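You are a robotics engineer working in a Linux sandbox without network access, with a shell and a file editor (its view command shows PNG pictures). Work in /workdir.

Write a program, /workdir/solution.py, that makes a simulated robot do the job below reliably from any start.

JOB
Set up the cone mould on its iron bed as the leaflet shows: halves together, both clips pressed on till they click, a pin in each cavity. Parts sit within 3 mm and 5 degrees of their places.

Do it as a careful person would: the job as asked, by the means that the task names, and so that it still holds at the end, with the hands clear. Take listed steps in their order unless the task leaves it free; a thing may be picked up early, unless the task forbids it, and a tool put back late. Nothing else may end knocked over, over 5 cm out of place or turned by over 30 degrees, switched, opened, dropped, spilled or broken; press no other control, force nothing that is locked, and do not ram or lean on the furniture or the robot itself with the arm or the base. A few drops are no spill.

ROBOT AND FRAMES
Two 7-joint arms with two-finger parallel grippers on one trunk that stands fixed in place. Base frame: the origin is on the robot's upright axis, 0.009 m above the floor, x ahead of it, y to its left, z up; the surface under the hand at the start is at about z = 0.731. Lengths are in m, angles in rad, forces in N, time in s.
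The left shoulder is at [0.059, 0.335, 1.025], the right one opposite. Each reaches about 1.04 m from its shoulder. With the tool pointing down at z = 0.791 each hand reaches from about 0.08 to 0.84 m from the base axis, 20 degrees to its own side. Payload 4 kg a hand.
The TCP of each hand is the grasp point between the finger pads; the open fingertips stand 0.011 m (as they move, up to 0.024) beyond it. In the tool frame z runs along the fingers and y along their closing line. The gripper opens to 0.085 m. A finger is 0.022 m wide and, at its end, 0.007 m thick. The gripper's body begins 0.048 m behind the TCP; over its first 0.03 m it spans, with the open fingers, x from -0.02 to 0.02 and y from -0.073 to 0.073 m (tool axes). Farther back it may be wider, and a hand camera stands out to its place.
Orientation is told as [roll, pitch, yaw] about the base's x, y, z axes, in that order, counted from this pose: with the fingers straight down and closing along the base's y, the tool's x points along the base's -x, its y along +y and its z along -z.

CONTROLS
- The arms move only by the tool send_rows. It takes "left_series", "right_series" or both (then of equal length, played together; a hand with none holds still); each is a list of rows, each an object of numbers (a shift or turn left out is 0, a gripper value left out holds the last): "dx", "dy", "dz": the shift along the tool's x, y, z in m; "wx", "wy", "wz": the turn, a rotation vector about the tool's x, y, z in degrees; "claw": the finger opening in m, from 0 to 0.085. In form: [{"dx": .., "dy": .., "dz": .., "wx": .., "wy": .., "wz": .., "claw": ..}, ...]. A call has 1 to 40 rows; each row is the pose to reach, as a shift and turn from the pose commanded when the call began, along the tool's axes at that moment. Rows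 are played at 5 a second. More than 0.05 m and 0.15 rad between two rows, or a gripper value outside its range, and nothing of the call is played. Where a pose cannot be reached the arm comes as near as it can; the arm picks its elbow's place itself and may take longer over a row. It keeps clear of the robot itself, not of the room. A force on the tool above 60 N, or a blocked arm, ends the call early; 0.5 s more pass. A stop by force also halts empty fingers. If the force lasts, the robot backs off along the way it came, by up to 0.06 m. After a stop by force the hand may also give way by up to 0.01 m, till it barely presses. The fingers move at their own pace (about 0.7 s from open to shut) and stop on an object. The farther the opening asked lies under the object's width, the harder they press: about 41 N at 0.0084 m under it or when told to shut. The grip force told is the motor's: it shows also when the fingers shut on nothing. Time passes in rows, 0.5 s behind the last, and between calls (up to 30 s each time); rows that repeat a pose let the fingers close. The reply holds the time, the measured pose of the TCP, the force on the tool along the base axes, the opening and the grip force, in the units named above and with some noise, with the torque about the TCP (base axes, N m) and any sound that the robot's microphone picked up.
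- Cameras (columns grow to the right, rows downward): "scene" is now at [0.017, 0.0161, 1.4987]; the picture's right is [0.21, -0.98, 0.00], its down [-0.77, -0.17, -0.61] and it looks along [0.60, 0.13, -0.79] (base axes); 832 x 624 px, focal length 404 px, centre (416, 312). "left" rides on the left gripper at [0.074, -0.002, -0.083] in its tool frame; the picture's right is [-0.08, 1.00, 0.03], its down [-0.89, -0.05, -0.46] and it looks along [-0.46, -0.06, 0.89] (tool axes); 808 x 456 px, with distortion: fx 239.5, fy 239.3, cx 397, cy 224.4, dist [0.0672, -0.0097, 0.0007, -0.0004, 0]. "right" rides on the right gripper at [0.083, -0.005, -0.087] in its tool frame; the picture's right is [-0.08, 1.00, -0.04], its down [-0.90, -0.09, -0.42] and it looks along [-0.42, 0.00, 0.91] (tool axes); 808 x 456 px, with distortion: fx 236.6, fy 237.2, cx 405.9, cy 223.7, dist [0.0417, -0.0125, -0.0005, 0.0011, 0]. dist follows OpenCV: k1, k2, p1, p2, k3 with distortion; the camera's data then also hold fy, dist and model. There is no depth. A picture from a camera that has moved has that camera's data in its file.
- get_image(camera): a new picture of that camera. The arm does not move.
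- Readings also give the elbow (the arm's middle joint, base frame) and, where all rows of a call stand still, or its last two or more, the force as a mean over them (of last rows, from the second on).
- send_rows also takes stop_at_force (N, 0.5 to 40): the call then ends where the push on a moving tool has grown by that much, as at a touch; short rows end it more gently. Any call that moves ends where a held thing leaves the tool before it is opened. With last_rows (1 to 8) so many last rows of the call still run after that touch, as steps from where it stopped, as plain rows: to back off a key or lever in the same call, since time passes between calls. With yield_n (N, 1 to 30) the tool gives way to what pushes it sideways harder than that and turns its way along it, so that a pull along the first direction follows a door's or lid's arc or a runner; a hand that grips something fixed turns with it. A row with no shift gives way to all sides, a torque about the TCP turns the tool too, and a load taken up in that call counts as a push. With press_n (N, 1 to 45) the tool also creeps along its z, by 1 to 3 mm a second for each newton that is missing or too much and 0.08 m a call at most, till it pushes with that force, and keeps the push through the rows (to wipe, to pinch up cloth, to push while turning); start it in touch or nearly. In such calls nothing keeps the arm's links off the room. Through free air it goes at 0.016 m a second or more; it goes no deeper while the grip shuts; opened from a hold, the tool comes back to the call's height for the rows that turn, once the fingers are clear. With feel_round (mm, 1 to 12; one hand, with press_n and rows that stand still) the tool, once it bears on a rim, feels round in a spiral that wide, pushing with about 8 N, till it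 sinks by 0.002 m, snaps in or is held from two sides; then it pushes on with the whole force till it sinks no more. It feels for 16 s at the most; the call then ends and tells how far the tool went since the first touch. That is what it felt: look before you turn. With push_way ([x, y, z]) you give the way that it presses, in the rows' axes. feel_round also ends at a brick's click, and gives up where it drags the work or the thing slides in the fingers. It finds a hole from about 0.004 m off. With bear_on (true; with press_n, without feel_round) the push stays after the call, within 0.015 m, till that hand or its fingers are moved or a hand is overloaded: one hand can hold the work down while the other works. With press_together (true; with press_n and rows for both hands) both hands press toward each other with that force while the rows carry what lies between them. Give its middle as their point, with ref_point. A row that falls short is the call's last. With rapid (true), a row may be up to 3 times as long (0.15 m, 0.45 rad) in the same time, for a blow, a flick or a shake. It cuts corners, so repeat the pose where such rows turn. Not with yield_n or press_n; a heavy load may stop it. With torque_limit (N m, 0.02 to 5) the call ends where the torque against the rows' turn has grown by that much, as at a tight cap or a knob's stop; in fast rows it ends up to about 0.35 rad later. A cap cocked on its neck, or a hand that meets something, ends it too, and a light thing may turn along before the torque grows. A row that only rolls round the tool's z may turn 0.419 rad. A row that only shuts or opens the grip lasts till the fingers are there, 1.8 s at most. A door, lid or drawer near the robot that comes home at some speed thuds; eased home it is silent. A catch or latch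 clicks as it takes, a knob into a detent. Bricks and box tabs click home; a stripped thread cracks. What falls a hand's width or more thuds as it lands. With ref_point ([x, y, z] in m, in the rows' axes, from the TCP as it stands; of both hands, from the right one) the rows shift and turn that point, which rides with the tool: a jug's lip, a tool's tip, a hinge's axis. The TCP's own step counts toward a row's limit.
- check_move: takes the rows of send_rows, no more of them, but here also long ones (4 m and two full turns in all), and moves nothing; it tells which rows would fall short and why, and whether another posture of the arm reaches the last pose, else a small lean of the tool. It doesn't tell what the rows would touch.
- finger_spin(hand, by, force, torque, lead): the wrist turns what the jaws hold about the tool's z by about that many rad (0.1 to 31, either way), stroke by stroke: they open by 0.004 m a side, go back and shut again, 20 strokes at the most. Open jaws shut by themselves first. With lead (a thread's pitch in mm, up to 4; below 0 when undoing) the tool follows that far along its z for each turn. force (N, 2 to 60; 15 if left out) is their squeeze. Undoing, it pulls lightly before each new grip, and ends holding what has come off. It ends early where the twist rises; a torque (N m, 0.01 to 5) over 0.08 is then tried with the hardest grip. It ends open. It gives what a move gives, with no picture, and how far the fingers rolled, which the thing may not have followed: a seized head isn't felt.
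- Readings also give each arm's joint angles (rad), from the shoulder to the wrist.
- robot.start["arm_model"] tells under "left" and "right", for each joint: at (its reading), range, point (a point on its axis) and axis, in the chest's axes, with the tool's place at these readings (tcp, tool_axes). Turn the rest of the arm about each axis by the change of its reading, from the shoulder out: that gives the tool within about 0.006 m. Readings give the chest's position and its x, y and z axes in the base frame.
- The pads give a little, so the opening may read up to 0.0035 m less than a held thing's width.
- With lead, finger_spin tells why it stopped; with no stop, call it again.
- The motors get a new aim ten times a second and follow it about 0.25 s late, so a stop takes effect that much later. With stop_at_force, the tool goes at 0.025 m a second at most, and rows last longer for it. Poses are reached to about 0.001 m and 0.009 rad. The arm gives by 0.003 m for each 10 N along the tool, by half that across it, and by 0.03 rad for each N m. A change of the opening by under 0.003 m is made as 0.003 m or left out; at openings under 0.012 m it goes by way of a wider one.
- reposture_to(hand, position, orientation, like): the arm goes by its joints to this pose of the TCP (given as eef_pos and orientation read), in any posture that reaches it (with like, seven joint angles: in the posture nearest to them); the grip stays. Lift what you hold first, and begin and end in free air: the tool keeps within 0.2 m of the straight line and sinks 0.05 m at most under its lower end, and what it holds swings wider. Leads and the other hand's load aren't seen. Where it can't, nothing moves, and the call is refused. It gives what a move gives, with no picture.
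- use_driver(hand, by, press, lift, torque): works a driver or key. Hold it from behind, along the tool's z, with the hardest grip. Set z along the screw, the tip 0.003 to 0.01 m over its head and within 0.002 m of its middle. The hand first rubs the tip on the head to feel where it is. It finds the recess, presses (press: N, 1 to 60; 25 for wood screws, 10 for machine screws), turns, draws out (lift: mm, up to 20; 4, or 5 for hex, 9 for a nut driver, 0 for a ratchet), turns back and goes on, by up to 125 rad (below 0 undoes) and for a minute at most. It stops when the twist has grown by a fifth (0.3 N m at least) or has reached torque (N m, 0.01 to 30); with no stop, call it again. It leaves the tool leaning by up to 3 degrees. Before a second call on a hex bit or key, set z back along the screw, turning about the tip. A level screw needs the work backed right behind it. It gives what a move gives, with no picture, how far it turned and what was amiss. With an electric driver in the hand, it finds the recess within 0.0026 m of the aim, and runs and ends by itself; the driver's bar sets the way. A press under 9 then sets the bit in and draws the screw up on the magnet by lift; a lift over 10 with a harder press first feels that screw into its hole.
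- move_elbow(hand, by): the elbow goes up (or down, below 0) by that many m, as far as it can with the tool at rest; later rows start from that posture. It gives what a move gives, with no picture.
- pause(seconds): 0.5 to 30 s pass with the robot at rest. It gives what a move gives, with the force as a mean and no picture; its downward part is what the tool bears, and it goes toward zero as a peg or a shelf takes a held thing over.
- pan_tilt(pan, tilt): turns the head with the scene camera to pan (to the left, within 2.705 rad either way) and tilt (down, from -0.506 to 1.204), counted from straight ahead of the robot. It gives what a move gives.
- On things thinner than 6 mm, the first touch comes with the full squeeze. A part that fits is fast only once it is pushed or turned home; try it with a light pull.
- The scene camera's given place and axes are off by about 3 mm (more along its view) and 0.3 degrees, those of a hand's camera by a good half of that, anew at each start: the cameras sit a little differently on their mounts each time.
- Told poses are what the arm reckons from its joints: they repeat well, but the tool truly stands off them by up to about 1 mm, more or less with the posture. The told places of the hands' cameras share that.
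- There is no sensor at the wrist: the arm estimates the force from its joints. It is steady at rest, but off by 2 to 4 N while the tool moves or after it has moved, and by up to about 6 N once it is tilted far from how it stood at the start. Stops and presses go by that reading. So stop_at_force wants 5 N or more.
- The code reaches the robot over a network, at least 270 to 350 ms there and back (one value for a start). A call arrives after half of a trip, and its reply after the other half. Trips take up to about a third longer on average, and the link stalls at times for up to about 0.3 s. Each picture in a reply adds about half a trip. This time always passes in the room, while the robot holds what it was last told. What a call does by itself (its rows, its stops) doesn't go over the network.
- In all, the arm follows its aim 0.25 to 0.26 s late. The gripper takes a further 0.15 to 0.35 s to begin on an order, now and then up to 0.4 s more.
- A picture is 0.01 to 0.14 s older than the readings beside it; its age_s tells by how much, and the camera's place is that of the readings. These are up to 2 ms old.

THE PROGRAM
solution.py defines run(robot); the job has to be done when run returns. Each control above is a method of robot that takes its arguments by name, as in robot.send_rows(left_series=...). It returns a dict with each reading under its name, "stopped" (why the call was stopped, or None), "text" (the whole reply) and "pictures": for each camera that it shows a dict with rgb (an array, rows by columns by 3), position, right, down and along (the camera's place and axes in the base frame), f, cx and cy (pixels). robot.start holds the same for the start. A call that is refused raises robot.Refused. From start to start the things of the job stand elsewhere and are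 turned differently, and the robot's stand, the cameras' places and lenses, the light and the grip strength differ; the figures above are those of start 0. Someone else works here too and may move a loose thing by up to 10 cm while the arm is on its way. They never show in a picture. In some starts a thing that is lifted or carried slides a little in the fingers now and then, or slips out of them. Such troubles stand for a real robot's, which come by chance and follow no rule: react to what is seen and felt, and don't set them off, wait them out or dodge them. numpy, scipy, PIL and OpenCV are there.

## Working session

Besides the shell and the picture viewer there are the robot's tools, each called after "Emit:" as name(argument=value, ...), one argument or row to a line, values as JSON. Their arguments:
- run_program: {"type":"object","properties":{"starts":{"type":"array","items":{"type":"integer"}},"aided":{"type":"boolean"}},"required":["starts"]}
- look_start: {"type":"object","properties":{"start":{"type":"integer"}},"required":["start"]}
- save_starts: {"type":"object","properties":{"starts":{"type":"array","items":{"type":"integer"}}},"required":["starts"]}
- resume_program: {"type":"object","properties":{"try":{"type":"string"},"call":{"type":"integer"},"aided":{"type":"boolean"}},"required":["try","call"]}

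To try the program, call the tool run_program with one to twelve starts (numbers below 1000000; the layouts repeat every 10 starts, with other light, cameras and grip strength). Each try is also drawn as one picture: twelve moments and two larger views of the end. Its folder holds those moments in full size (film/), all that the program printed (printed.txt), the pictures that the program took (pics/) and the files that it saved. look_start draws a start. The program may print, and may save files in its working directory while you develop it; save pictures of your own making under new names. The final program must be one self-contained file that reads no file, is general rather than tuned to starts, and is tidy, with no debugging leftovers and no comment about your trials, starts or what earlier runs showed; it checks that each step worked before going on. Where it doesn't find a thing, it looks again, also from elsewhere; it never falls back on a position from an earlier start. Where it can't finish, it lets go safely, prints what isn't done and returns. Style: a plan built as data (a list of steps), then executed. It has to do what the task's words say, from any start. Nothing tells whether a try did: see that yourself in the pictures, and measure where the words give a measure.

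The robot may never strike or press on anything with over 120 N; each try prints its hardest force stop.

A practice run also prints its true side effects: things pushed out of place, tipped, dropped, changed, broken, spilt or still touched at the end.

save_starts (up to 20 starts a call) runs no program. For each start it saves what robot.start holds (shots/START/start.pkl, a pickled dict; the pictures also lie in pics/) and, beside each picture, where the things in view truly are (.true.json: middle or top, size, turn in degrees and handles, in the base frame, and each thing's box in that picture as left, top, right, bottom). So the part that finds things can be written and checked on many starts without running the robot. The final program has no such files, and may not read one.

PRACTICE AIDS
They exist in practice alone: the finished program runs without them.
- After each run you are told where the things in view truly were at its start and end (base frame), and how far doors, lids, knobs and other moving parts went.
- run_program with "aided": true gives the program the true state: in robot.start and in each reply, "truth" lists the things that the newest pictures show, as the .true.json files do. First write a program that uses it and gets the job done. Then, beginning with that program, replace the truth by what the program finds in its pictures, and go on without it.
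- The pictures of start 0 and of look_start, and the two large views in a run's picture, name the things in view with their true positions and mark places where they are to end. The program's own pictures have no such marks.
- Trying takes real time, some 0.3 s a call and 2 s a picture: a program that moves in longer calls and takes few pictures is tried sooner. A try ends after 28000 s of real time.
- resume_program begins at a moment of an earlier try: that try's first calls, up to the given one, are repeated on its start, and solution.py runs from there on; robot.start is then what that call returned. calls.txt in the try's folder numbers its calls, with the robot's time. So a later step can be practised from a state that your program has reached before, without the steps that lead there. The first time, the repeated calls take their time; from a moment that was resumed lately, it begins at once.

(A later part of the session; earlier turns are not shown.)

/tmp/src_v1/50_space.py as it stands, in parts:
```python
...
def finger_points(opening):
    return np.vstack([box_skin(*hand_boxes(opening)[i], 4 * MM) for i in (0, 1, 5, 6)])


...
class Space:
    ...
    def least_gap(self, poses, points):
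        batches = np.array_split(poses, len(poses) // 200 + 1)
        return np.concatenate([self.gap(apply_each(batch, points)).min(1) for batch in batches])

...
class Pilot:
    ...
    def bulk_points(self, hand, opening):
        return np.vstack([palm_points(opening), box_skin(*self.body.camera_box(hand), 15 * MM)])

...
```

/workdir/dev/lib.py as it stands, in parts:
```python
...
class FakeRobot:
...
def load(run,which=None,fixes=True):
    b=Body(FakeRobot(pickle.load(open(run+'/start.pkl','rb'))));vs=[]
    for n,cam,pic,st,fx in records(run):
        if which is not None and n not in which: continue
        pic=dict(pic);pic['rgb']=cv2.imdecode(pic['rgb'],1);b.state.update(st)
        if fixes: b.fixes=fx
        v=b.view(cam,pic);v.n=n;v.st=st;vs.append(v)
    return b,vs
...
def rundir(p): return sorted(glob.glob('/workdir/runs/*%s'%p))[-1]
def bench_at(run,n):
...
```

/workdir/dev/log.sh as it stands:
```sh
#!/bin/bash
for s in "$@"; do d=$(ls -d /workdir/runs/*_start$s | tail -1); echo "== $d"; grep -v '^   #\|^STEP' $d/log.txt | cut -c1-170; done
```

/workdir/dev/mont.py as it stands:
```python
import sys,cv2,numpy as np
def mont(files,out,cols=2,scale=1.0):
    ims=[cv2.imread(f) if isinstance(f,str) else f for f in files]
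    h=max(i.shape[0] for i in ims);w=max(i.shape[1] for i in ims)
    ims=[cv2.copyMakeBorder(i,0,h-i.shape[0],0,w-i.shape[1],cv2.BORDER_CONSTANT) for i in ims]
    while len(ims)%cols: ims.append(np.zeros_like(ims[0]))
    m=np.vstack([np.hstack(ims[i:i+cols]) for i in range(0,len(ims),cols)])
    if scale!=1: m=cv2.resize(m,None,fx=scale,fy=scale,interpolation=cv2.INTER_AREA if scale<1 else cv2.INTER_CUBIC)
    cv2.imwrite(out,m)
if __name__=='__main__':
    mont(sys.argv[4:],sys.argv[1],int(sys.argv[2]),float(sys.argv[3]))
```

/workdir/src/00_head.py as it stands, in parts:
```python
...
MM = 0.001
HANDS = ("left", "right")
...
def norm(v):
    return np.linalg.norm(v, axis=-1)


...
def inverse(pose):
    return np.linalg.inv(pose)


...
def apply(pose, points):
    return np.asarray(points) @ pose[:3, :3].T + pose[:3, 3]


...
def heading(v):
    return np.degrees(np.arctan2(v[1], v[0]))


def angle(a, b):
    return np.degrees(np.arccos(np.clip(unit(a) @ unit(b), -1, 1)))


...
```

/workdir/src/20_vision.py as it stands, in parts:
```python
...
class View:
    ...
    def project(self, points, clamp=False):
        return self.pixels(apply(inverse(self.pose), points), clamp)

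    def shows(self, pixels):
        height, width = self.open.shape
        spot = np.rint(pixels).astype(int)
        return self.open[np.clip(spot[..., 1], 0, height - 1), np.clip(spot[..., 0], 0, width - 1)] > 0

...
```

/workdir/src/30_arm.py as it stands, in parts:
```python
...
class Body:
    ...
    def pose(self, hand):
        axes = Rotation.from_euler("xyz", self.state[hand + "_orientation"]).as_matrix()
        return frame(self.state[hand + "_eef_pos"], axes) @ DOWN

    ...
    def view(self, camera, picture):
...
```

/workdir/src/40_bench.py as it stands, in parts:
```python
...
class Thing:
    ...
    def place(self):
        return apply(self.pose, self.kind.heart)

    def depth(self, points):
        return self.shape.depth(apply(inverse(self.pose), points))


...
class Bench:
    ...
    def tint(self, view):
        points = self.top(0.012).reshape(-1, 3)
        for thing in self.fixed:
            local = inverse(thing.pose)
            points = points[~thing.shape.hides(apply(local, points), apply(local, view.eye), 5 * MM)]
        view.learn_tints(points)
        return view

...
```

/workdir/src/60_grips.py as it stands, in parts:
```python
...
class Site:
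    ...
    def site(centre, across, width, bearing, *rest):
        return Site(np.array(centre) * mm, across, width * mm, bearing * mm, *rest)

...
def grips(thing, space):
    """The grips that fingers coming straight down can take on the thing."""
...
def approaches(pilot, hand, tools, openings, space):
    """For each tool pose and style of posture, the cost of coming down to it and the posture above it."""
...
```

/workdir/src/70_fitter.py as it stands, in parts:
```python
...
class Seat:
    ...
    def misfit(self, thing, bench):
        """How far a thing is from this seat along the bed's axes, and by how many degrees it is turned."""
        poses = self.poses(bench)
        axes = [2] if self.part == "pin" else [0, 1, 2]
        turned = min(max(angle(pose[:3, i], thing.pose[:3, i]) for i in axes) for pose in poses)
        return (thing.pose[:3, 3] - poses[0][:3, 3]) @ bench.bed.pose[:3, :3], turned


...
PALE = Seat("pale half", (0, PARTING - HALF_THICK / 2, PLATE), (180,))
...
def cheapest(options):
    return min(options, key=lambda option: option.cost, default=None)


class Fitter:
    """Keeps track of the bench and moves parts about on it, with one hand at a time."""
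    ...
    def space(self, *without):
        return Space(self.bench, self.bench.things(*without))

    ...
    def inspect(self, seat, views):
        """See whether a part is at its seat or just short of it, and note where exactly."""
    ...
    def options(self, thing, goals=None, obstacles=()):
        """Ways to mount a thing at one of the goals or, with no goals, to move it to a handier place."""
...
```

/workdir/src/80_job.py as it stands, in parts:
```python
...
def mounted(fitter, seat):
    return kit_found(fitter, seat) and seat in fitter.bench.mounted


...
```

```bash
cd /workdir && dev/log.sh 46 | head -56; grep -n -B4 -A3 REFUSED runs/013_start{47,51,52}/log.txt | cut -c1-170 | sed 's/runs.013_//;s/.log.txt//'; cat dev/pics.py
```

```text
== /workdir/runs/013_start46
stock 11s pale q0.77 [ 0.81  -0.255  0.759] | dark q0.74 [0.395 0.324 0.758] | clip q0.65 [ 0.662 -0.19   0.744] | clip q0.63 [ 0.546 -0.072  0.744] | pin q0.68 [0.761 0.
CARRY dark half [0.395 0.324 0.758]>[0.658 0.021 0.746] 0.9 l c[ 0 31] o24 tilt -8>-8 az -161>96 g0.0
seen dark half q0.80 [1.  0.1]
load q0.37 [-0.5  0.2  1.2] 1.9 q0.69 [ 0.7 -0.2  6. ] 0.4
inspect dark half q0.76 [ 0.3 -1.1 -0.6] 0.3
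CARRY pale half [ 0.81  -0.255  0.759]>[0.619 0.017 0.746] 3.2 l c[58 36] o24 tilt 38>37 az -46>-84 g1.7
seen pale half q0.88 [0.6 0.2]
load q0.87 [-0.7 -0.2  0.3] 0.5 q0.87 [-0.7 -0.2  0.4] 0.5
inspect pale half q0.90 [ -0.2 -18.8  -0.1] 0.4
inspect dark half q0.82 [ 0.2 -0.  -0.3] 0.4
inspect pale half q0.85 [-0.4 -0.2  0.2] 0.1
CARRY clip [ 0.546 -0.072  0.744]>[0.64  0.09  0.789] 2.4 r c[ 0 -8] o24 tilt 60>-30 az 114>96 g1.2
seen clip q0.74 [0.4 0.1]
load q0.64 [-0.6 -0.1  0.4] 0.4 q0.68 [-0.9 -0.1  0.9] 3.3
inspect pale half q0.87 [-0.9 -1.6 -0.4] 0.9
inspect clip q0.66 [ 0.1  1.1 -0.3] 3.9
CARRY clip [ 0.662 -0.19   0.744]>[0.461 0.079 0.744] 1.0 r c[ 0 -8] o24 tilt -0>-0 az -85>-0 g0.1
seen clip q0.66 [1.  0.1]
load q0.53 [-0.6 -0.3 -0.4] 0.5 q0.62 [-1.1 -0.4 -0.9] 4.8
left q0.64 [1.1 0.3]
CARRY clip [0.471 0.079 0.744]>[ 0.654 -0.048  0.789] 2.6 r c[ 0 -6] o24 tilt -30>60 az -0>96 g0.9
seen clip q0.61 [0.2 0.2]
load q0.49 [-0.1 -0.1  1.5] 0.2 q0.56 [-0.5 -0.1  2.6] 0.9
inspect pale half q0.87 [-1.1 -0.6 -0.4] 0.6
inspect clip q0.62 [ 0.4 -1.   1.3] 2.5
CARRY pin [0.556 0.189 0.749]>[ 0.653 -0.022  0.789] 1.5 l c[ 0 22] o24 tilt -22>80 az 79>-9 g0.6
seen pin q0.75 [0.8 0.3]
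load q0.75 [-0.4  0.4  0. ] 0.1 q0.75 [-1.3  0.4  1. ] 0.4
inspect pin q0.68 [-0.2  0.8 -0. ] 0.0
CARRY pin [0.613 0.231 0.749]>[0.649 0.007 0.789] 3.7 r c[ 0 22] o24 tilt 60>-43 az 19>-24 g1.9
seen pin q0.60 [1.  0.3]
load q0.62 [-0.2  0.   0.2] 0.4 q0.59 [-1.2  0.   1.7] 0.6
inspect pin q0.71 [ 0.3 -1.   0.9] 0.5
CARRY pin [0.761 0.343 0.749]>[0.47  0.079 0.749] 1.5 l c[ 0 22] o24 tilt -7>-8 az -45>180 g0.4
seen pin q0.71 [0.3 0.7]
put a pin in cavity 2: the hand was stopped: stopped in row 5 (left hand): the held thing left the tool; the commanded pose is now the measured one
inspect dark half q0.56 [ 0.1 -0.5 -0.2] 0.4
inspect pale half q0.80 [-0.6 -0.6 -0.5] 0.4
inspect clip q0.63 [ 0.2 -0.1 -0.9] 0.7
inspect clip q0.73 [ 0.1  0.1 -0.5] 0.7
inspect pin q0.37 [14.3 -2.  -4.8] 13.2
inspect pin q0.75 [ 0.6 -1.  -0.1] 2.1
inspect pin q0.71 [0.6 0.1 0.1] 1.0
stock 1s pin q0.70 [0.793 0.336 0.749] | pin q0.71 [0.694 0.016 0.749]
CARRY pin [0.793 0.336 0.749]>[0.47  0.079 0.749] 2.0 l c[ 0 22] o24 tilt -23>-22 az -77>180 g0.7
seen pin q0.61 [0.5 1.1]
load q0.26 [ 0.4  0.2 -0.8] 0.3 q0.28 [-0.6 -0.3  0.7] 2.9
left q0.56 [0.2 1.8]
CARRY pin [0.47  0.078 0.749]>[0.646 0.035 0.789] 1.5 r c[ 0 22] o24 tilt -23>81 az 2>-9 g0.6
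seen pin q0.75 [0.9 0.4]
load q0.28 [-0.2  0.2 -0.1] 0.1 q0.69 [2.8 0.3 2.2] 3.5
inspect pin q0.67 [-0.8 -1.8  2.3] 0.4
put a pin in cavity 1: neither hand can take the pin as it lies
inspect dark half q0.56 [-0.1 -0.5 -0.3] 0.4
inspect pale half q0.82 [-0.4 -1.1 -0.3] 0.4
start47-304-   #240 616 send l 3 [657.7 315.6 763.3] e[ 0.3 -0.1  0.1] F [ 0 -1  2] w29.1 stop_=8.0
start47-305-   #241 618 send l 3 [657.6 315.5 763.4] e[ 0.2 -0.2  0.2] F [ 0 -1  2] w14.3
start47-306-   #242 620 send l 6 [657.3 315.5 828.5] e[-0.1 -0.2  0.1] F [ 1  1 -2] w14.3
start47-307-   #243 624 repo l  [664.1 273.9 846.4]  F [-1  2 -2] w14.3
start47:308:   REFUSED reposture_to was refused: it found no way there; nothing moved
start47-309-put a pin in cavity 1: reposture_to was refused: it found no way there; nothing moved
start47-310-   #244 627 send l 9 [656.6 317.2 828. ] e[-0.5 -0.3 -0. ] F [-1  0 -2] w14.3
start47-311-   #245 629 repo l  [657.6 317.9 828.3]  F [ 0  0 -1] w14.3
--
start51-176-   #133 350 send r 7 [ 439.4 -143.   792. ] e[-0.6 -0.2  0.3] F [-1  0  1] w68.4
start51-177-   #134 353 send r 3 [ 439.8 -142.2  756.8] e[-0.8  0.4  0.3] F [0 1 0] w68.4 stop_=8.0
start51-178-   #135 355 send r 3 [ 439.7 -142.2  756.9] e[-0.9  0.4  0.4] F [0 1 0] w44.4
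start51-179-   #136 357 send r 6 [ 440.6 -141.9  821. ] e[0.  0.7 0. ] F [-3  0  0] w44.4
start51:180:   REFUSED reposture_to was refused: it found no way there; nothing moved
start51-181-put the right clip on: reposture_to was refused: it found no way there; nothing moved
start51-182-   #137 362 send r 9 [ 440.7 -141.9  821.7] e[ 0.2  0.1 -0.3] F [-4  1  0] w44.4
start51-183-   #138 364 send r 5 [ 440.  -141.4  787. ] e[-0.5  0.6  0. ] F [-2  2  2] w44.4
--
start52-258-   #206 523 send l 3 [501.7  52.  765.6] e[-0.2 -0.1  0.1] F [ 2  0 -3] w15.5
start52-259-   #207 525 send l 6 [502.2  52.3 831. ] e[0.3 0.2 0.5] F [ 2 -1 -4] w15.5
start52-260-   #208 528 send l 10 [681.3 -47.4 958.2] e[0.  0.5 0. ] F [ 0  1 -4] w15.5
start52-261-   #209 530 repo l  [681.  -47.9 958.3]  F [ 2  2 -3] w15.5
start52:262:   REFUSED reposture_to was refused: it found no way there; nothing moved
start52-263-put a pin in cavity 1: reposture_to was refused: it found no way there; nothing moved
start52-264-   #210 534 send l 10 [500.7  51.6 830.2] e[-0.3 -0.1 -0.2] F [ 2  0 -3] w15.5
start52-265-   #211 535 repo l  [500.6  51.6 830.2]  F [ 2  1 -3] w15.5
from lib import *
run=glob.glob('runs/%s*'%sys.argv[1])[0];ns=list(map(int,sys.argv[2:]))
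b,vs=load(run,ns)
ims=[]
for v in vs:
    im=v.image[...,::-1].astype(np.uint8).copy();cv2.putText(im,str(v.n),(10,25),0,.8,(0,255,255),2);ims.append(im)
mont(ims,'pics/a.png',2,0.9)
```

```bash
cd /workdir && cat > dev/top.py <<'EOF'
from lib import *
def crop(view,place,r,out=420):
    p=view.project(np.array([place]))[0];k=r*view.focal[0]/norm(view.eye-place)
    M=np.array([[2*k/out,0,p[0]-k],[0,2*k/out,p[1]-k]])
    im=cv2.warpAffine(view.image,M,(out,out),flags=cv2.INTER_CUBIC|cv2.WARP_INVERSE_MAP)
    return (255*(np.clip(im[...,::-1],0,255)/255.)**0.8).astype(np.uint8)
def near(run,place,lo,hi,r=0.1,k=3):
    b,vs=load(rundir(run),range(lo,hi));place=np.array(place)
    vs=[v for v in vs if v.shows(v.project(place[None]))[0]]
    vs.sort(key=lambda v:norm(v.eye-place)/v.focal[0])
    return [crop(v,place,r) for v in vs[:k]]
if __name__=='__main__':
    a=sys.argv[1:];ims=[]
    for s in a:
        run,x,y,z,lo,hi=s.split(',');row=near(run,[float(x),float(y),float(z)],int(lo),int(hi))
        ims.append(np.hstack(row+[0*row[0]]*(3-len(row))))
    cv2.imwrite('pics/a.png',np.vstack(ims))
EOF
python3 dev/top.py start46,0.69,0.01,0.75,0,20 start47,0.69,0.335,0.75,0,20
```

```text
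(no output)
```

View /workdir/pics/a.png

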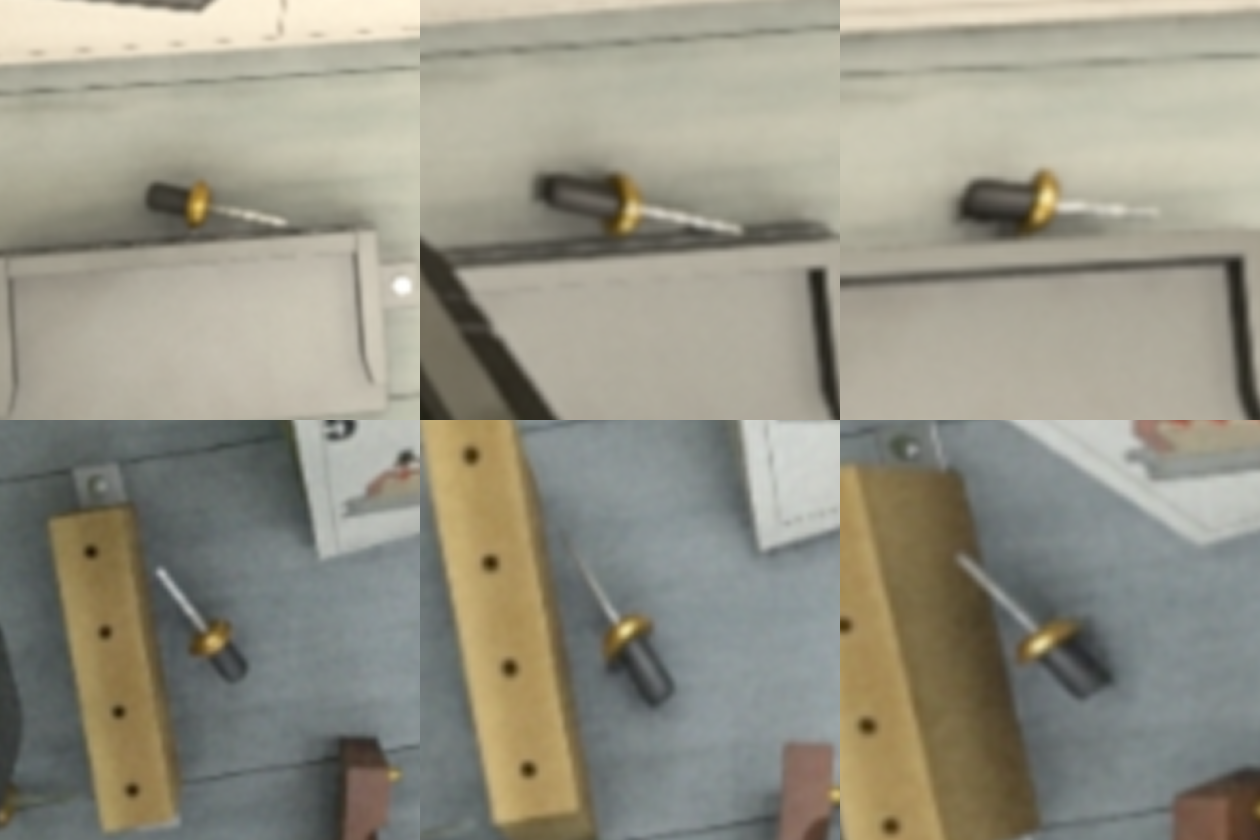

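```bash
cd /workdir && cat > dev/ex10.py <<'EOF'
from lib import *
def fitter_at(run,n):
    run=rundir(run);F=Fitter(FakeRobot(pickle.load(open(run+'/start.pkl','rb'))))
    F.bench=bench_at(run,n)
    for h in HANDS: F.body.state[h+'_joint angles']=F.pilot.parked[h]
    return F
def describe(t):
    if not t: return None
    T=t.thing.pose@t.grip.tool;G=t.goal@inverse(t.grip.held)
    return '%s %s>%s %.1f %s c%s o%.0f tilt %.0f>%.0f az %.0f>%.0f g%.1f'%(t.thing.kind.name,t.thing.place.round(3),t.goal[:3,3].round(3),t.cost,t.hand[0],(t.grip.site.centre*1e3).round().astype(int)[[0,2]],(t.grip.opening-t.grip.site.width)*1e3,angle(T[:3,2],-Z)*np.sign(T[2,0]),angle(G[:3,2],-Z)*np.sign(G[2,0]),heading(T[:3,2]),heading(G[:3,2]),t.grip.cost)
if __name__=='__main__':
  for run,n,xy in (('start46',0,(0.694,0.016)),('start47',280,(0.687,0.335))):
    F=fitter_at(run,n);B=F.bench
    t=min(B.loose,key=lambda t:norm(t.place[:2]-xy));print(t.place,apply(inverse(B.bed.pose),t.place),[round(float(o.depth(t.place)),3) for o in B.fixed])
    S=F.space(t);G=grips(t,S)
    for g in sorted(G,key=lambda g:g.cost)[:12]:
        T=t.pose@g.tool
        c=[approaches(F.pilot,h,T[None],np.array([g.opening]),S)[0].min().round(1) for h in HANDS]
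        print('%.1f z%.0f o%.0f tilt %.0f roll %.0f'%(g.cost,g.site.centre[2]/MM,(g.opening-g.site.width)/MM,np.degrees(np.arcsin(T[2,0])),np.degrees(np.arcsin(T[2,1]))),c,'fing',S.least_gap(T[None],finger_points(g.opening)),'bulk',S.least_gap(T[None],F.pilot.bulk_points('left',g.opening)))
    print(len(G),describe(cheapest(F.options(t))))
EOF
python3 dev/ex10.py; grep -A12 -i "reposture" runs/013_start51/calls.txt | sed -n 1,3p | cut -c1-400
```

```text
[0.6941 0.016  0.7489] [0.0093 0.0452 0.0122] [0.015, 0.078, 0.263]
0 None
[0.6867 0.3361 0.7528] [-0.2299  0.0178  0.0127] [0.116, 0.061, 0.025]
1.2 z19 o8 tilt 15 roll 0 [np.float64(inf), np.float64(inf)] fing [0.0055] bulk [-0.0005]
1.2 z19 o8 tilt -15 roll -0 [np.float64(inf), np.float64(inf)] fing [0.0055] bulk [-0.0005]
1.2 z19 o8 tilt 8 roll 0 [np.float64(inf), np.float64(inf)] fing [0.0055] bulk [-0.0005]
1.2 z19 o8 tilt -8 roll -0 [np.float64(inf), np.float64(inf)] fing [0.0055] bulk [-0.0005]
1.2 z19 o8 tilt 0 roll 0 [np.float64(inf), np.float64(inf)] fing [0.0055] bulk [-0.0005]
1.2 z19 o8 tilt -0 roll -0 [np.float64(inf), np.float64(inf)] fing [0.0055] bulk [-0.0005]
1.2 z19 o8 tilt 22 roll 0 [np.float64(inf), np.float64(inf)] fing [0.0055] bulk [-0.0005]
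1.2 z19 o8 tilt -22 roll -0 [np.float64(inf), np.float64(inf)] fing [0.0055] bulk [-0.0005]
1.3 z22 o8 tilt 15 roll 0 [np.float64(inf), np.float64(inf)] fing [0.0065] bulk [-0.0005]
1.3 z22 o8 tilt -15 roll -0 [np.float64(inf), np.float64(inf)] fing [0.0065] bulk [-0.0005]
1.4 z22 o8 tilt 8 roll 0 [np.float64(inf), np.float64(inf)] fing [0.0065] bulk [-0.0005]
1.4 z22 o8 tilt -8 roll -0 [np.float64(inf), np.float64(inf)] fing [0.0065] bulk [-0.0005]
29 None
1 7.7 s reposture_to
2 13.0 s reposture_to
3 13.4 s get_image
```

```bash
cd /workdir && grep -A7 '^load' runs/013_start47/log.txt | tail -27 | cut -c1-150; dev/log.sh 51 | grep -B4 -A5 'not to be seen'; dev/log.sh 51 | grep -A14 'cavity 1: the hand was' | grep -v 'inspect [dc]\|inspect pale'
```

```text
--
load q0.68 [-0.3 -0.5 -0.3] 0.6 q0.66 [-0.7 -0.5  0. ] 0.9
   #195 502 send l 2 [673.5  66.5 870.5] e[0.3 0.1 0.3] F [-2  0  0] w14.3
   #196 505 send l 3 [673.2  65.5 818.5] e[ 0.2 -0.9  0.5] F [-2  0  1] w14.3 stop_=8.0
   #197 506 send l 5 [673.   65.7 816.1] e[ 0.  -0.7  2.1] F [-3 -2  2] w14.3 stop_=8.0
   #198 509 send l 3 [673.   65.7 816. ] e[ 0.  -0.7  2. ] F [-1  0 -2] w19.3
   #199 511 send l 6 [673.4  66.2 878.6] e[ 0.4 -0.2  0.5] F [ 1  0 -3] w19.3
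   #200 513 send l 3 [673.5  66.2 878.4] e[ 0.5 -0.2  0.3] F [ 1  0 -3] w85.1
   #201 image left
--
load q0.69 [ 0.1 -0.2  0.1] 0.5 q0.64 [-0.4 -0.1  0.7] 0.5
   #211 547 send l 2 [670.9  95.  870.3] e[ 0.3 -0.3  0. ] F [ 0  0 -2] w14.3
   #212 550 send l 3 [670.2  95.8 818.3] e[0.2 0.2 0.1] F [ 0 -1 -2] w14.3 stop_=8.0
   #213 552 send l 5 [671.   95.5 818.2] e[ 1.  -0.1  4. ] F [-2  0  4] w14.3 stop_=8.0
   #214 554 send l 3 [670.9  95.5 818.1] e[ 0.9 -0.1  3.9] F [ 0 -1 -1] w19.3
   #215 556 send l 6 [670.3  95.6 876.2] e[ 0.3 -0.   0.1] F [-4 -2 -2] w19.3
   #216 558 send l 3 [670.4  95.5 876.6] e[ 0.4 -0.1  0.5] F [-4 -2 -2] w84.8
   #217 image left
--
load q0.55 [-0.6 -0.9 -0.5] 0.2 q0.45 [-2.1 -0.7  0.8] 1.2
   #229 592 send l 2 [667.9 124.4 870.1] e[ 0.2  0.1 -0.1] F [ 0  0 -2] w14.3
   #230 595 send l 3 [667.6 124.2 819.3] e[ 0.2 -0.2  0.9] F [-2  0  1] w14.3 stop_=8.0
   #231 597 send l 5 [667.6 124.1 819.1] e[ 0.2 -0.3  4.7] F [-4  1  8] w14.3 stop_=8.0
   #232 600 send l 3 [667.6 124.1 819. ] e[ 0.2 -0.3  4.6] F [-2  0 -1] w18.8
   #233 602 send l 6 [667.5 124.7 875.7] e[ 0.1  0.3 -0.2] F [ 0 -1 -3] w18.8
   #234 603 send l 2 [667.3 124.8 880.8] e[-0.1  0.4  0.1] F [ 0  1 -5] w18.8
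   #235 605 send l 3 [667.3 124.8 880.6] e[-0.1  0.4 -0.1] F [ 0  1 -5] w85.1
seen clip q0.65 [1.6 0.7]
load q0.44 [ 0.1 -0.3  0.1] 0.9 q0.60 [-4.4  0.5  4.5] 4.9
inspect pale half q0.85 [-0.3 -0.5 -1. ] 0.7
inspect clip q0.60 [-2.1  1.2  8.7] 24.0
press the left clip till it clicks: the clip is not to be seen in its place
inspect dark half q0.74 [-1.   0.2 -0.9] 0.8
inspect pale half q0.75 [-0.4 -0.8 -0.8] 0.7
inspect clip q0.66 [-0.5  0.2  0.9] 0.5
stock 2s clip q0.60 [ 0.509 -0.149  0.739] | pin q0.59 [0.694 0.323 0.744] | pin q0.67 [0.5   0.331 0.744] | pin q0.61 [0.592 0.197 0.744] | pin q0.61 [0.637 0.132 0.744]
inspect pale half q0.84 [-0.4 -0.4 -0.6] 0.8
put a pin in cavity 1: the hand was stopped: stopped in row 5 (right hand): the held thing left the tool; the commanded pose is now the measured one
inspect pin q0.33 [13.2 -8.4 -6.1] 20.4
inspect pin q0.75 [ 0.2 -0.3  0. ] 1.2
inspect pin q0.76 [-0.1 -0.3  0.4] 1.7
inspect pin q0.75 [ 0.4 -0.1  0.5] 1.6
stock 3s 
put a pin in cavity 1: no loose pin is to be seen
```

```bash
cd /workdir && cat > dev/ex11.py <<'EOF'
from ex10 import *
import re,io,contextlib
for run in sorted(glob.glob('runs/01[2-9]_*')):
    L=open(run+'/log.txt').read().split('\n');last=''
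    for i,l in enumerate(L):
        if l.startswith('CARRY'): last=l
        if l.startswith('load') and last.startswith('CARRY pin') and float(re.findall(r'([\d.]+) *\]',last)[1])>0.775:
            n=int(re.findall(r'#(\d+)',L[i-1])[0])
            F=fitter_at(run.split('/')[1],n);B=F.bench
            b,(v,)=load(run,[n]);B.tint(v)
            old=PALE.misfit(B.mounted[PALE],B)[0]
            B.loose.append(replace(B.load,pose=b.pose(v.camera)@B.load.pose))
            with contextlib.redirect_stdout(io.StringIO()): F.inspect(PALE,[v])
            t=B.mounted.get(PALE)
            e=[x for x in L[i+1:i+5] if 'stop_' in x]
            print(run[-2:],n,v.camera[0],re.findall(r'tilt \S+',last)[0],'old',(old/MM).round(1),'new',t and ('%.2f'%t.quality,(PALE.misfit(t,B)[0]/MM).round(1).tolist()),l[5:28],e and re.findall(r'e\[.*?\] F \[.*?\]',e[-1])[0])
EOF
python3 dev/ex11.py
```

```text
40 171 l tilt -22>80 old [-0.  -0.7 -0.3] new None q0.69 [ 0.3 -0.1 -0. ]  e[ 0.3 -0.3 -0.1] F [1 2 2]
40 189 l tilt -15>88 old [-0.  -0.7 -0.3] new None q0.63 [-1.  -0.3 -0.8]  e[ 0.3 -0.3  1.3] F [-1  2  4]
40 206 l tilt -22>80 old [-0.  -0.7 -0.3] new None q0.67 [-0.8  0.3 -0.6]  e[ 0.2 -0.7  1.1] F [-1 -1  3]
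40 238 r tilt -23>81 old [-0.  -0.7 -0.3] new None q0.75 [-0.1  0.  -0.1]  e[-0.3  0.   0.6] F [ 0 -3  3]
44 215 l tilt -38>-44 old [ 0.5 -1.1  0.5] new ('0.61', [-0.1, 0.1, 0.8]) q0.72 [-0.5  0.2 -0.4]  e[ 0.  -0.1  2.9] F [-3 -1  3]
44 231 l tilt -22>80 old [ 0.5 -1.1  0.5] new None q0.59 [ 0.5 -0.  -0.4]  e[0.1 0.5 1.4] F [ 0 -1  0]
44 249 l tilt 30>-73 old [ 0.5 -1.1  0.5] new ('0.65', [0.1, -1.4, 0.6]) q0.68 [ 0.3 -0.1 -0.4]  e[ 0.1 -0.2  2.2] F [-1 -1  2]
44 284 r tilt -30>73 old [ 0.5 -1.1  0.5] new None q0.64 [ 0.5 -0.3 -0.3]  e[0.6 0.4 0.3] F [ 2 -2  1]
45 194 l tilt -23>81 old [-0.4  0.1  0.2] new None q0.66 [ 0.2  0.5 -0.2]  e[ 0.3 -0.1  0.8] F [-1  5  1]
45 211 l tilt -22>80 old [-0.4  0.1  0.2] new None q0.60 [ 0.2  0.6 -0.1]  e[ 0.1 -0.3  1.1] F [-1  3  1]
45 227 l tilt 30>-73 old [-0.4  0.1  0.2] new ('0.66', [0.6, -0.0, 0.4]) q0.63 [ 0.2  0.5 -0.1]  e[-0.3  0.1  2.3] F [-3  4  3]
45 261 r tilt -22>80 old [-0.4  0.1  0.2] new None q0.68 [-0.1  0.3 -0.4]  e[ 0.3 -0.1  1.2] F [0 0 6]
46 146 l tilt -22>80 old [-1.1 -0.6 -0.4] new None q0.75 [-0.4  0.4  0. ]  e[0.5 0.4 1.4] F [2 1 4]
46 166 r tilt 60>-43 old [-1.1 -0.6 -0.4] new ('0.53', [-0.9, 0.0, -0.3]) q0.62 [-0.2  0.   0.2]  e[-0.3  0.1  0.9] F [2 2 2]
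46 233 r tilt -23>81 old [-0.6 -0.6 -0.5] new None q0.28 [-0.2  0.2 -0.1]  e[ 0.1  0.3 -0.1] F [ 4  1 -1]
47 194 l tilt -23>80 old [-0.7 -0.6 -0.1] new None q0.68 [-0.3 -0.5 -0.3]  e[ 0.  -0.7  2.1] F [-3 -2  2]
47 210 l tilt -22>81 old [-0.7 -0.6 -0.1] new None q0.69 [ 0.1 -0.2  0.1]  e[ 1.  -0.1  4. ] F [-2  0  4]
47 228 l tilt -22>80 old [-0.7 -0.6 -0.1] new None q0.55 [-0.6 -0.9 -0.5]  e[ 0.2 -0.3  4.7] F [-4  1  8]
48 151 l tilt -22>81 old [ 0.3 -0.1 -0.4] new None q0.68 [ 0.3 -0.   0.1]  e[0.1 0.4 0.9] F [-2 -1  1]
48 174 r tilt -23>81 old [ 0.3 -0.1 -0.4] new None q0.64 [-0.2  0.3 -0.1]  e[ 0.1 -0.2  1.2] F [2 2 3]
48 211 r tilt -23>80 old [ 0.3 -0.1 -0.4] new None q0.62 [ 0.1  0.5 -0.1]  e[-0.4 -0.  -0.3] F [4 3 2]
48 252 r tilt -23>81 old [ 0.3 -0.1 -0.4] new None q0.64 [0.3 0.3 0. ] 0.2 e[0.  0.2 0.5] F [2 2 4]
51 203 l tilt -22>81 old [-1.  -0.4 -0.9] new None q0.69 [ 0.2 -0.6  0.6]  e[ 0.1 -0.2  0.6] F [2 2 2]
51 266 r tilt -30>73 old [-1.1 -0.6 -0.7] new None q0.66 [ 0.3 -0.1  0.3]  e[0.9 0.3 1.2] F [ 2 -2  1]
51 301 r tilt -30>73 old [-1.1 -0.6 -0.7] new None q0.65 [-0.1 -0.1  0. ]  e[0.7 0.7 1.3] F [ 2 -1  2]
51 404 r tilt -30>73 old [-0.9 -1.  -0.4] new None q0.45 [0.7 0.2 0.6] 0.2 e[-0.3 -0.4  0.6] F [2 0 1]
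52 132 l tilt -22>80 old [ 0.2 -0.6  0.6] new None q0.70 [ 0.3  0.  -0.3]  e[0.1 0.  1.1] F [1 0 0]
52 157 r tilt -22>81 old [ 0.2 -0.6  0.6] new None q0.62 [-0.   0.  -0.3]  e[ 0.5 -0.   1.3] F [ 2 -1  4]
52 174 r tilt -22>81 old [ 0.2 -0.6  0.6] new None q0.68 [-0.  -0.1 -0.1]  e[0.2 0.  1.6] F [ 0 -1  2]
52 245 r tilt 38>-65 old [ 0.  -0.9  0.8] new ('0.59', [0.4, -0.0, 0.8]) q0.71 [-0.7 -0.  -0.1]  e[0.3 0.1 2. ] F [0 0 6]
53 143 l tilt -15>88 old [-0.1  0.8 -1.9] new None q0.69 [-0.  -0.5  0.3]  e[-0.3  0.2  1. ] F [0 0 5]
53 159 l tilt -22>81 old [-0.1  0.8 -1.9] new None q0.69 [-0.2 -0.2  0.3]  e[-0.4 -0.5  1.2] F [-1  1  5]
53 175 l tilt -23>81 old [-0.1  0.8 -1.9] new None q0.47 [ 0.5 -0.2  0.7]  e[-0.4 -0.5  1.5] F [-3 -1  6]
53 192 l tilt -15>88 old [-0.1  0.8 -1.9] new None q0.69 [-0.2 -0.   0.3]  e[-0.3 -0.1  1.2] F [0 2 6]
```

```bash
cd /workdir && sed -n '/#325 /,$p' runs/013_start51/log.txt | grep -v 'inspect [dc]\|inspect pale\|send . [0-9]* \[[^]]*10[0-9][0-9]\.\|image' | head -42| cut -c1-190
```

```text
   #325 850 send l 3 [498.1 108.2 830.5] e[ 0.3 -0.3  0.1] F [-1 -1  0] w85.2
left q0.64 [0.9 0.5]
CARRY pin [0.472 0.109 0.744]>[0.634 0.034 0.786] 2.2 r c[ 0 23] o24 tilt -23>81 az 0>-18 g0.6
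   #328 863 repo l  [ 329.8  310.  1080. ]  F [1 1 1] w85.2
   #329 869 send r 24 [444.6 109.7 824. ] e[ 0.6  0.6 -0.2] F [-1 -1  1] w84.8
   #330 871 repo r  [444.5 109.6 824.3]  F [ 0 -1  0] w84.8
seen pin q0.78 [1.6 0.4]
   #332 874 send r 7 [444.9 107.8 793.9] e[ 0.3  0.2 -0.2] F [ 0  0 -1] w39.2
   #333 877 send r 3 [444.5 107.4 759.1] e[ 0.2 -0.1 -0.1] F [-1 -2  0] w39.2 stop_=8.0
   #334 879 send r 3 [444.5 107.4 759.2] e[ 0.2 -0.1 -0. ] F [-1 -2  0] w15.2
   #335 880 send r 6 [444.4 107.4 818.3] e[ 0.1 -0.1 -6. ] F [ 0 -1 -2] w4.4 stopped in row 5 (right hand): the held thing left the tool stopped in row 5 (right hand)
put a pin in cavity 1: the hand was stopped: stopped in row 5 (right hand): the held thing left the tool; the commanded pose is now the measured one
   #336 882 send r 2 [444.5 107.6 823.9] e[ 0.1  0.2 -0.4] F [ 0  2 -2] w4.4
   #338 890 repo r  [ 330.  -420.2 1079.8]  F [-2  1  0] w4.4
inspect pin q0.33 [13.2 -8.4 -6.1] 20.4
inspect pin q0.75 [ 0.2 -0.3  0. ] 1.2
inspect pin q0.76 [-0.1 -0.3  0.4] 1.7
inspect pin q0.75 [ 0.4 -0.1  0.5] 1.6
stock 3s 
STEP put a pin in cavity 1
put a pin in cavity 1: no loose pin is to be seen
   #354 926 repo r  [ 329.9 -419.8 1080.1]  F [-2 -1  2] w84.8
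inspect pin q0.34 [ 0.5 -1.1 -9.9] 16.8
inspect pin q0.72 [ 0.2 -0.7 -0.1] 1.4
inspect pin q0.73 [-0.2 -0.8  0.2] 1.9
inspect pin q0.73 [ 0.7 -0.3 -0. ] 1.9
stock 4s pin q0.70 FREE [0.441 0.105 0.759]
STEP put a pin in cavity 1
CARRY pin [0.441 0.105 0.759]>[0.471 0.089 0.744] 3.1 l c[  0 -19] o24 tilt -23>54 az 127>-145 g1.6
   #370 967 repo r  [ 330.8 -419.5 1080.2]  F [-1  1 -1] w84.8
   #371 971 send l 14 [444.6 101.9 855.7] e[ 0.1  0.9 -1.1] F [1 0 3] w85.2
seen pin q0.66 [0.5 0.5]
   #373 974 send l 7 [444.6 101.8 826. ] e[ 0.   0.7 -0.4] F [ 2 -1  4] w27.2
   #374 977 send l 3 [444.6 101.5 791.2] e[ 0.3  1.1 -0.5] F [1 0 1] w27.2 stop_=8.0
   #375 979 send l 3 [444.6 101.5 791.4] e[ 0.3  1.1 -0.3] F [1 0 2] w3.6
   #376 981 send l 6 [444.  101.3 855.6] e[-0.3  0.9 -0.4] F [ 2 -1  2] w3.6
   #377 983 send l 24 [451.9 102.8 850.7] e[-44.8  -2.1  28.6] F [ 0 -1  3] w0.0 stopped in row 4 (left hand): the held thing left the tool stopped in row 4 (left hand)
put a pin in cavity 1: the left arm was stopped on its way: stopped in row 4 (left hand): the held thing left the tool; the commanded pose is now the measured one
   #379 989 repo l  [ 329.8  309.6 1080.3]  F [1 0 2] w0.0
inspect pin q0.37 [13.1 -8.7 -7.3] 25.9
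inspect pin q0.72 [ 0.4 -0.7 -0.2] 1.6
inspect pin q0.73 [-0.4 -0.5  0.1] 1.0
```

```bash
cd /workdir && python3 dev/top.py start51,0.441,0.105,0.76,338,354 start51,0.441,0.105,0.76,355,373
```

```text
(no output)
```

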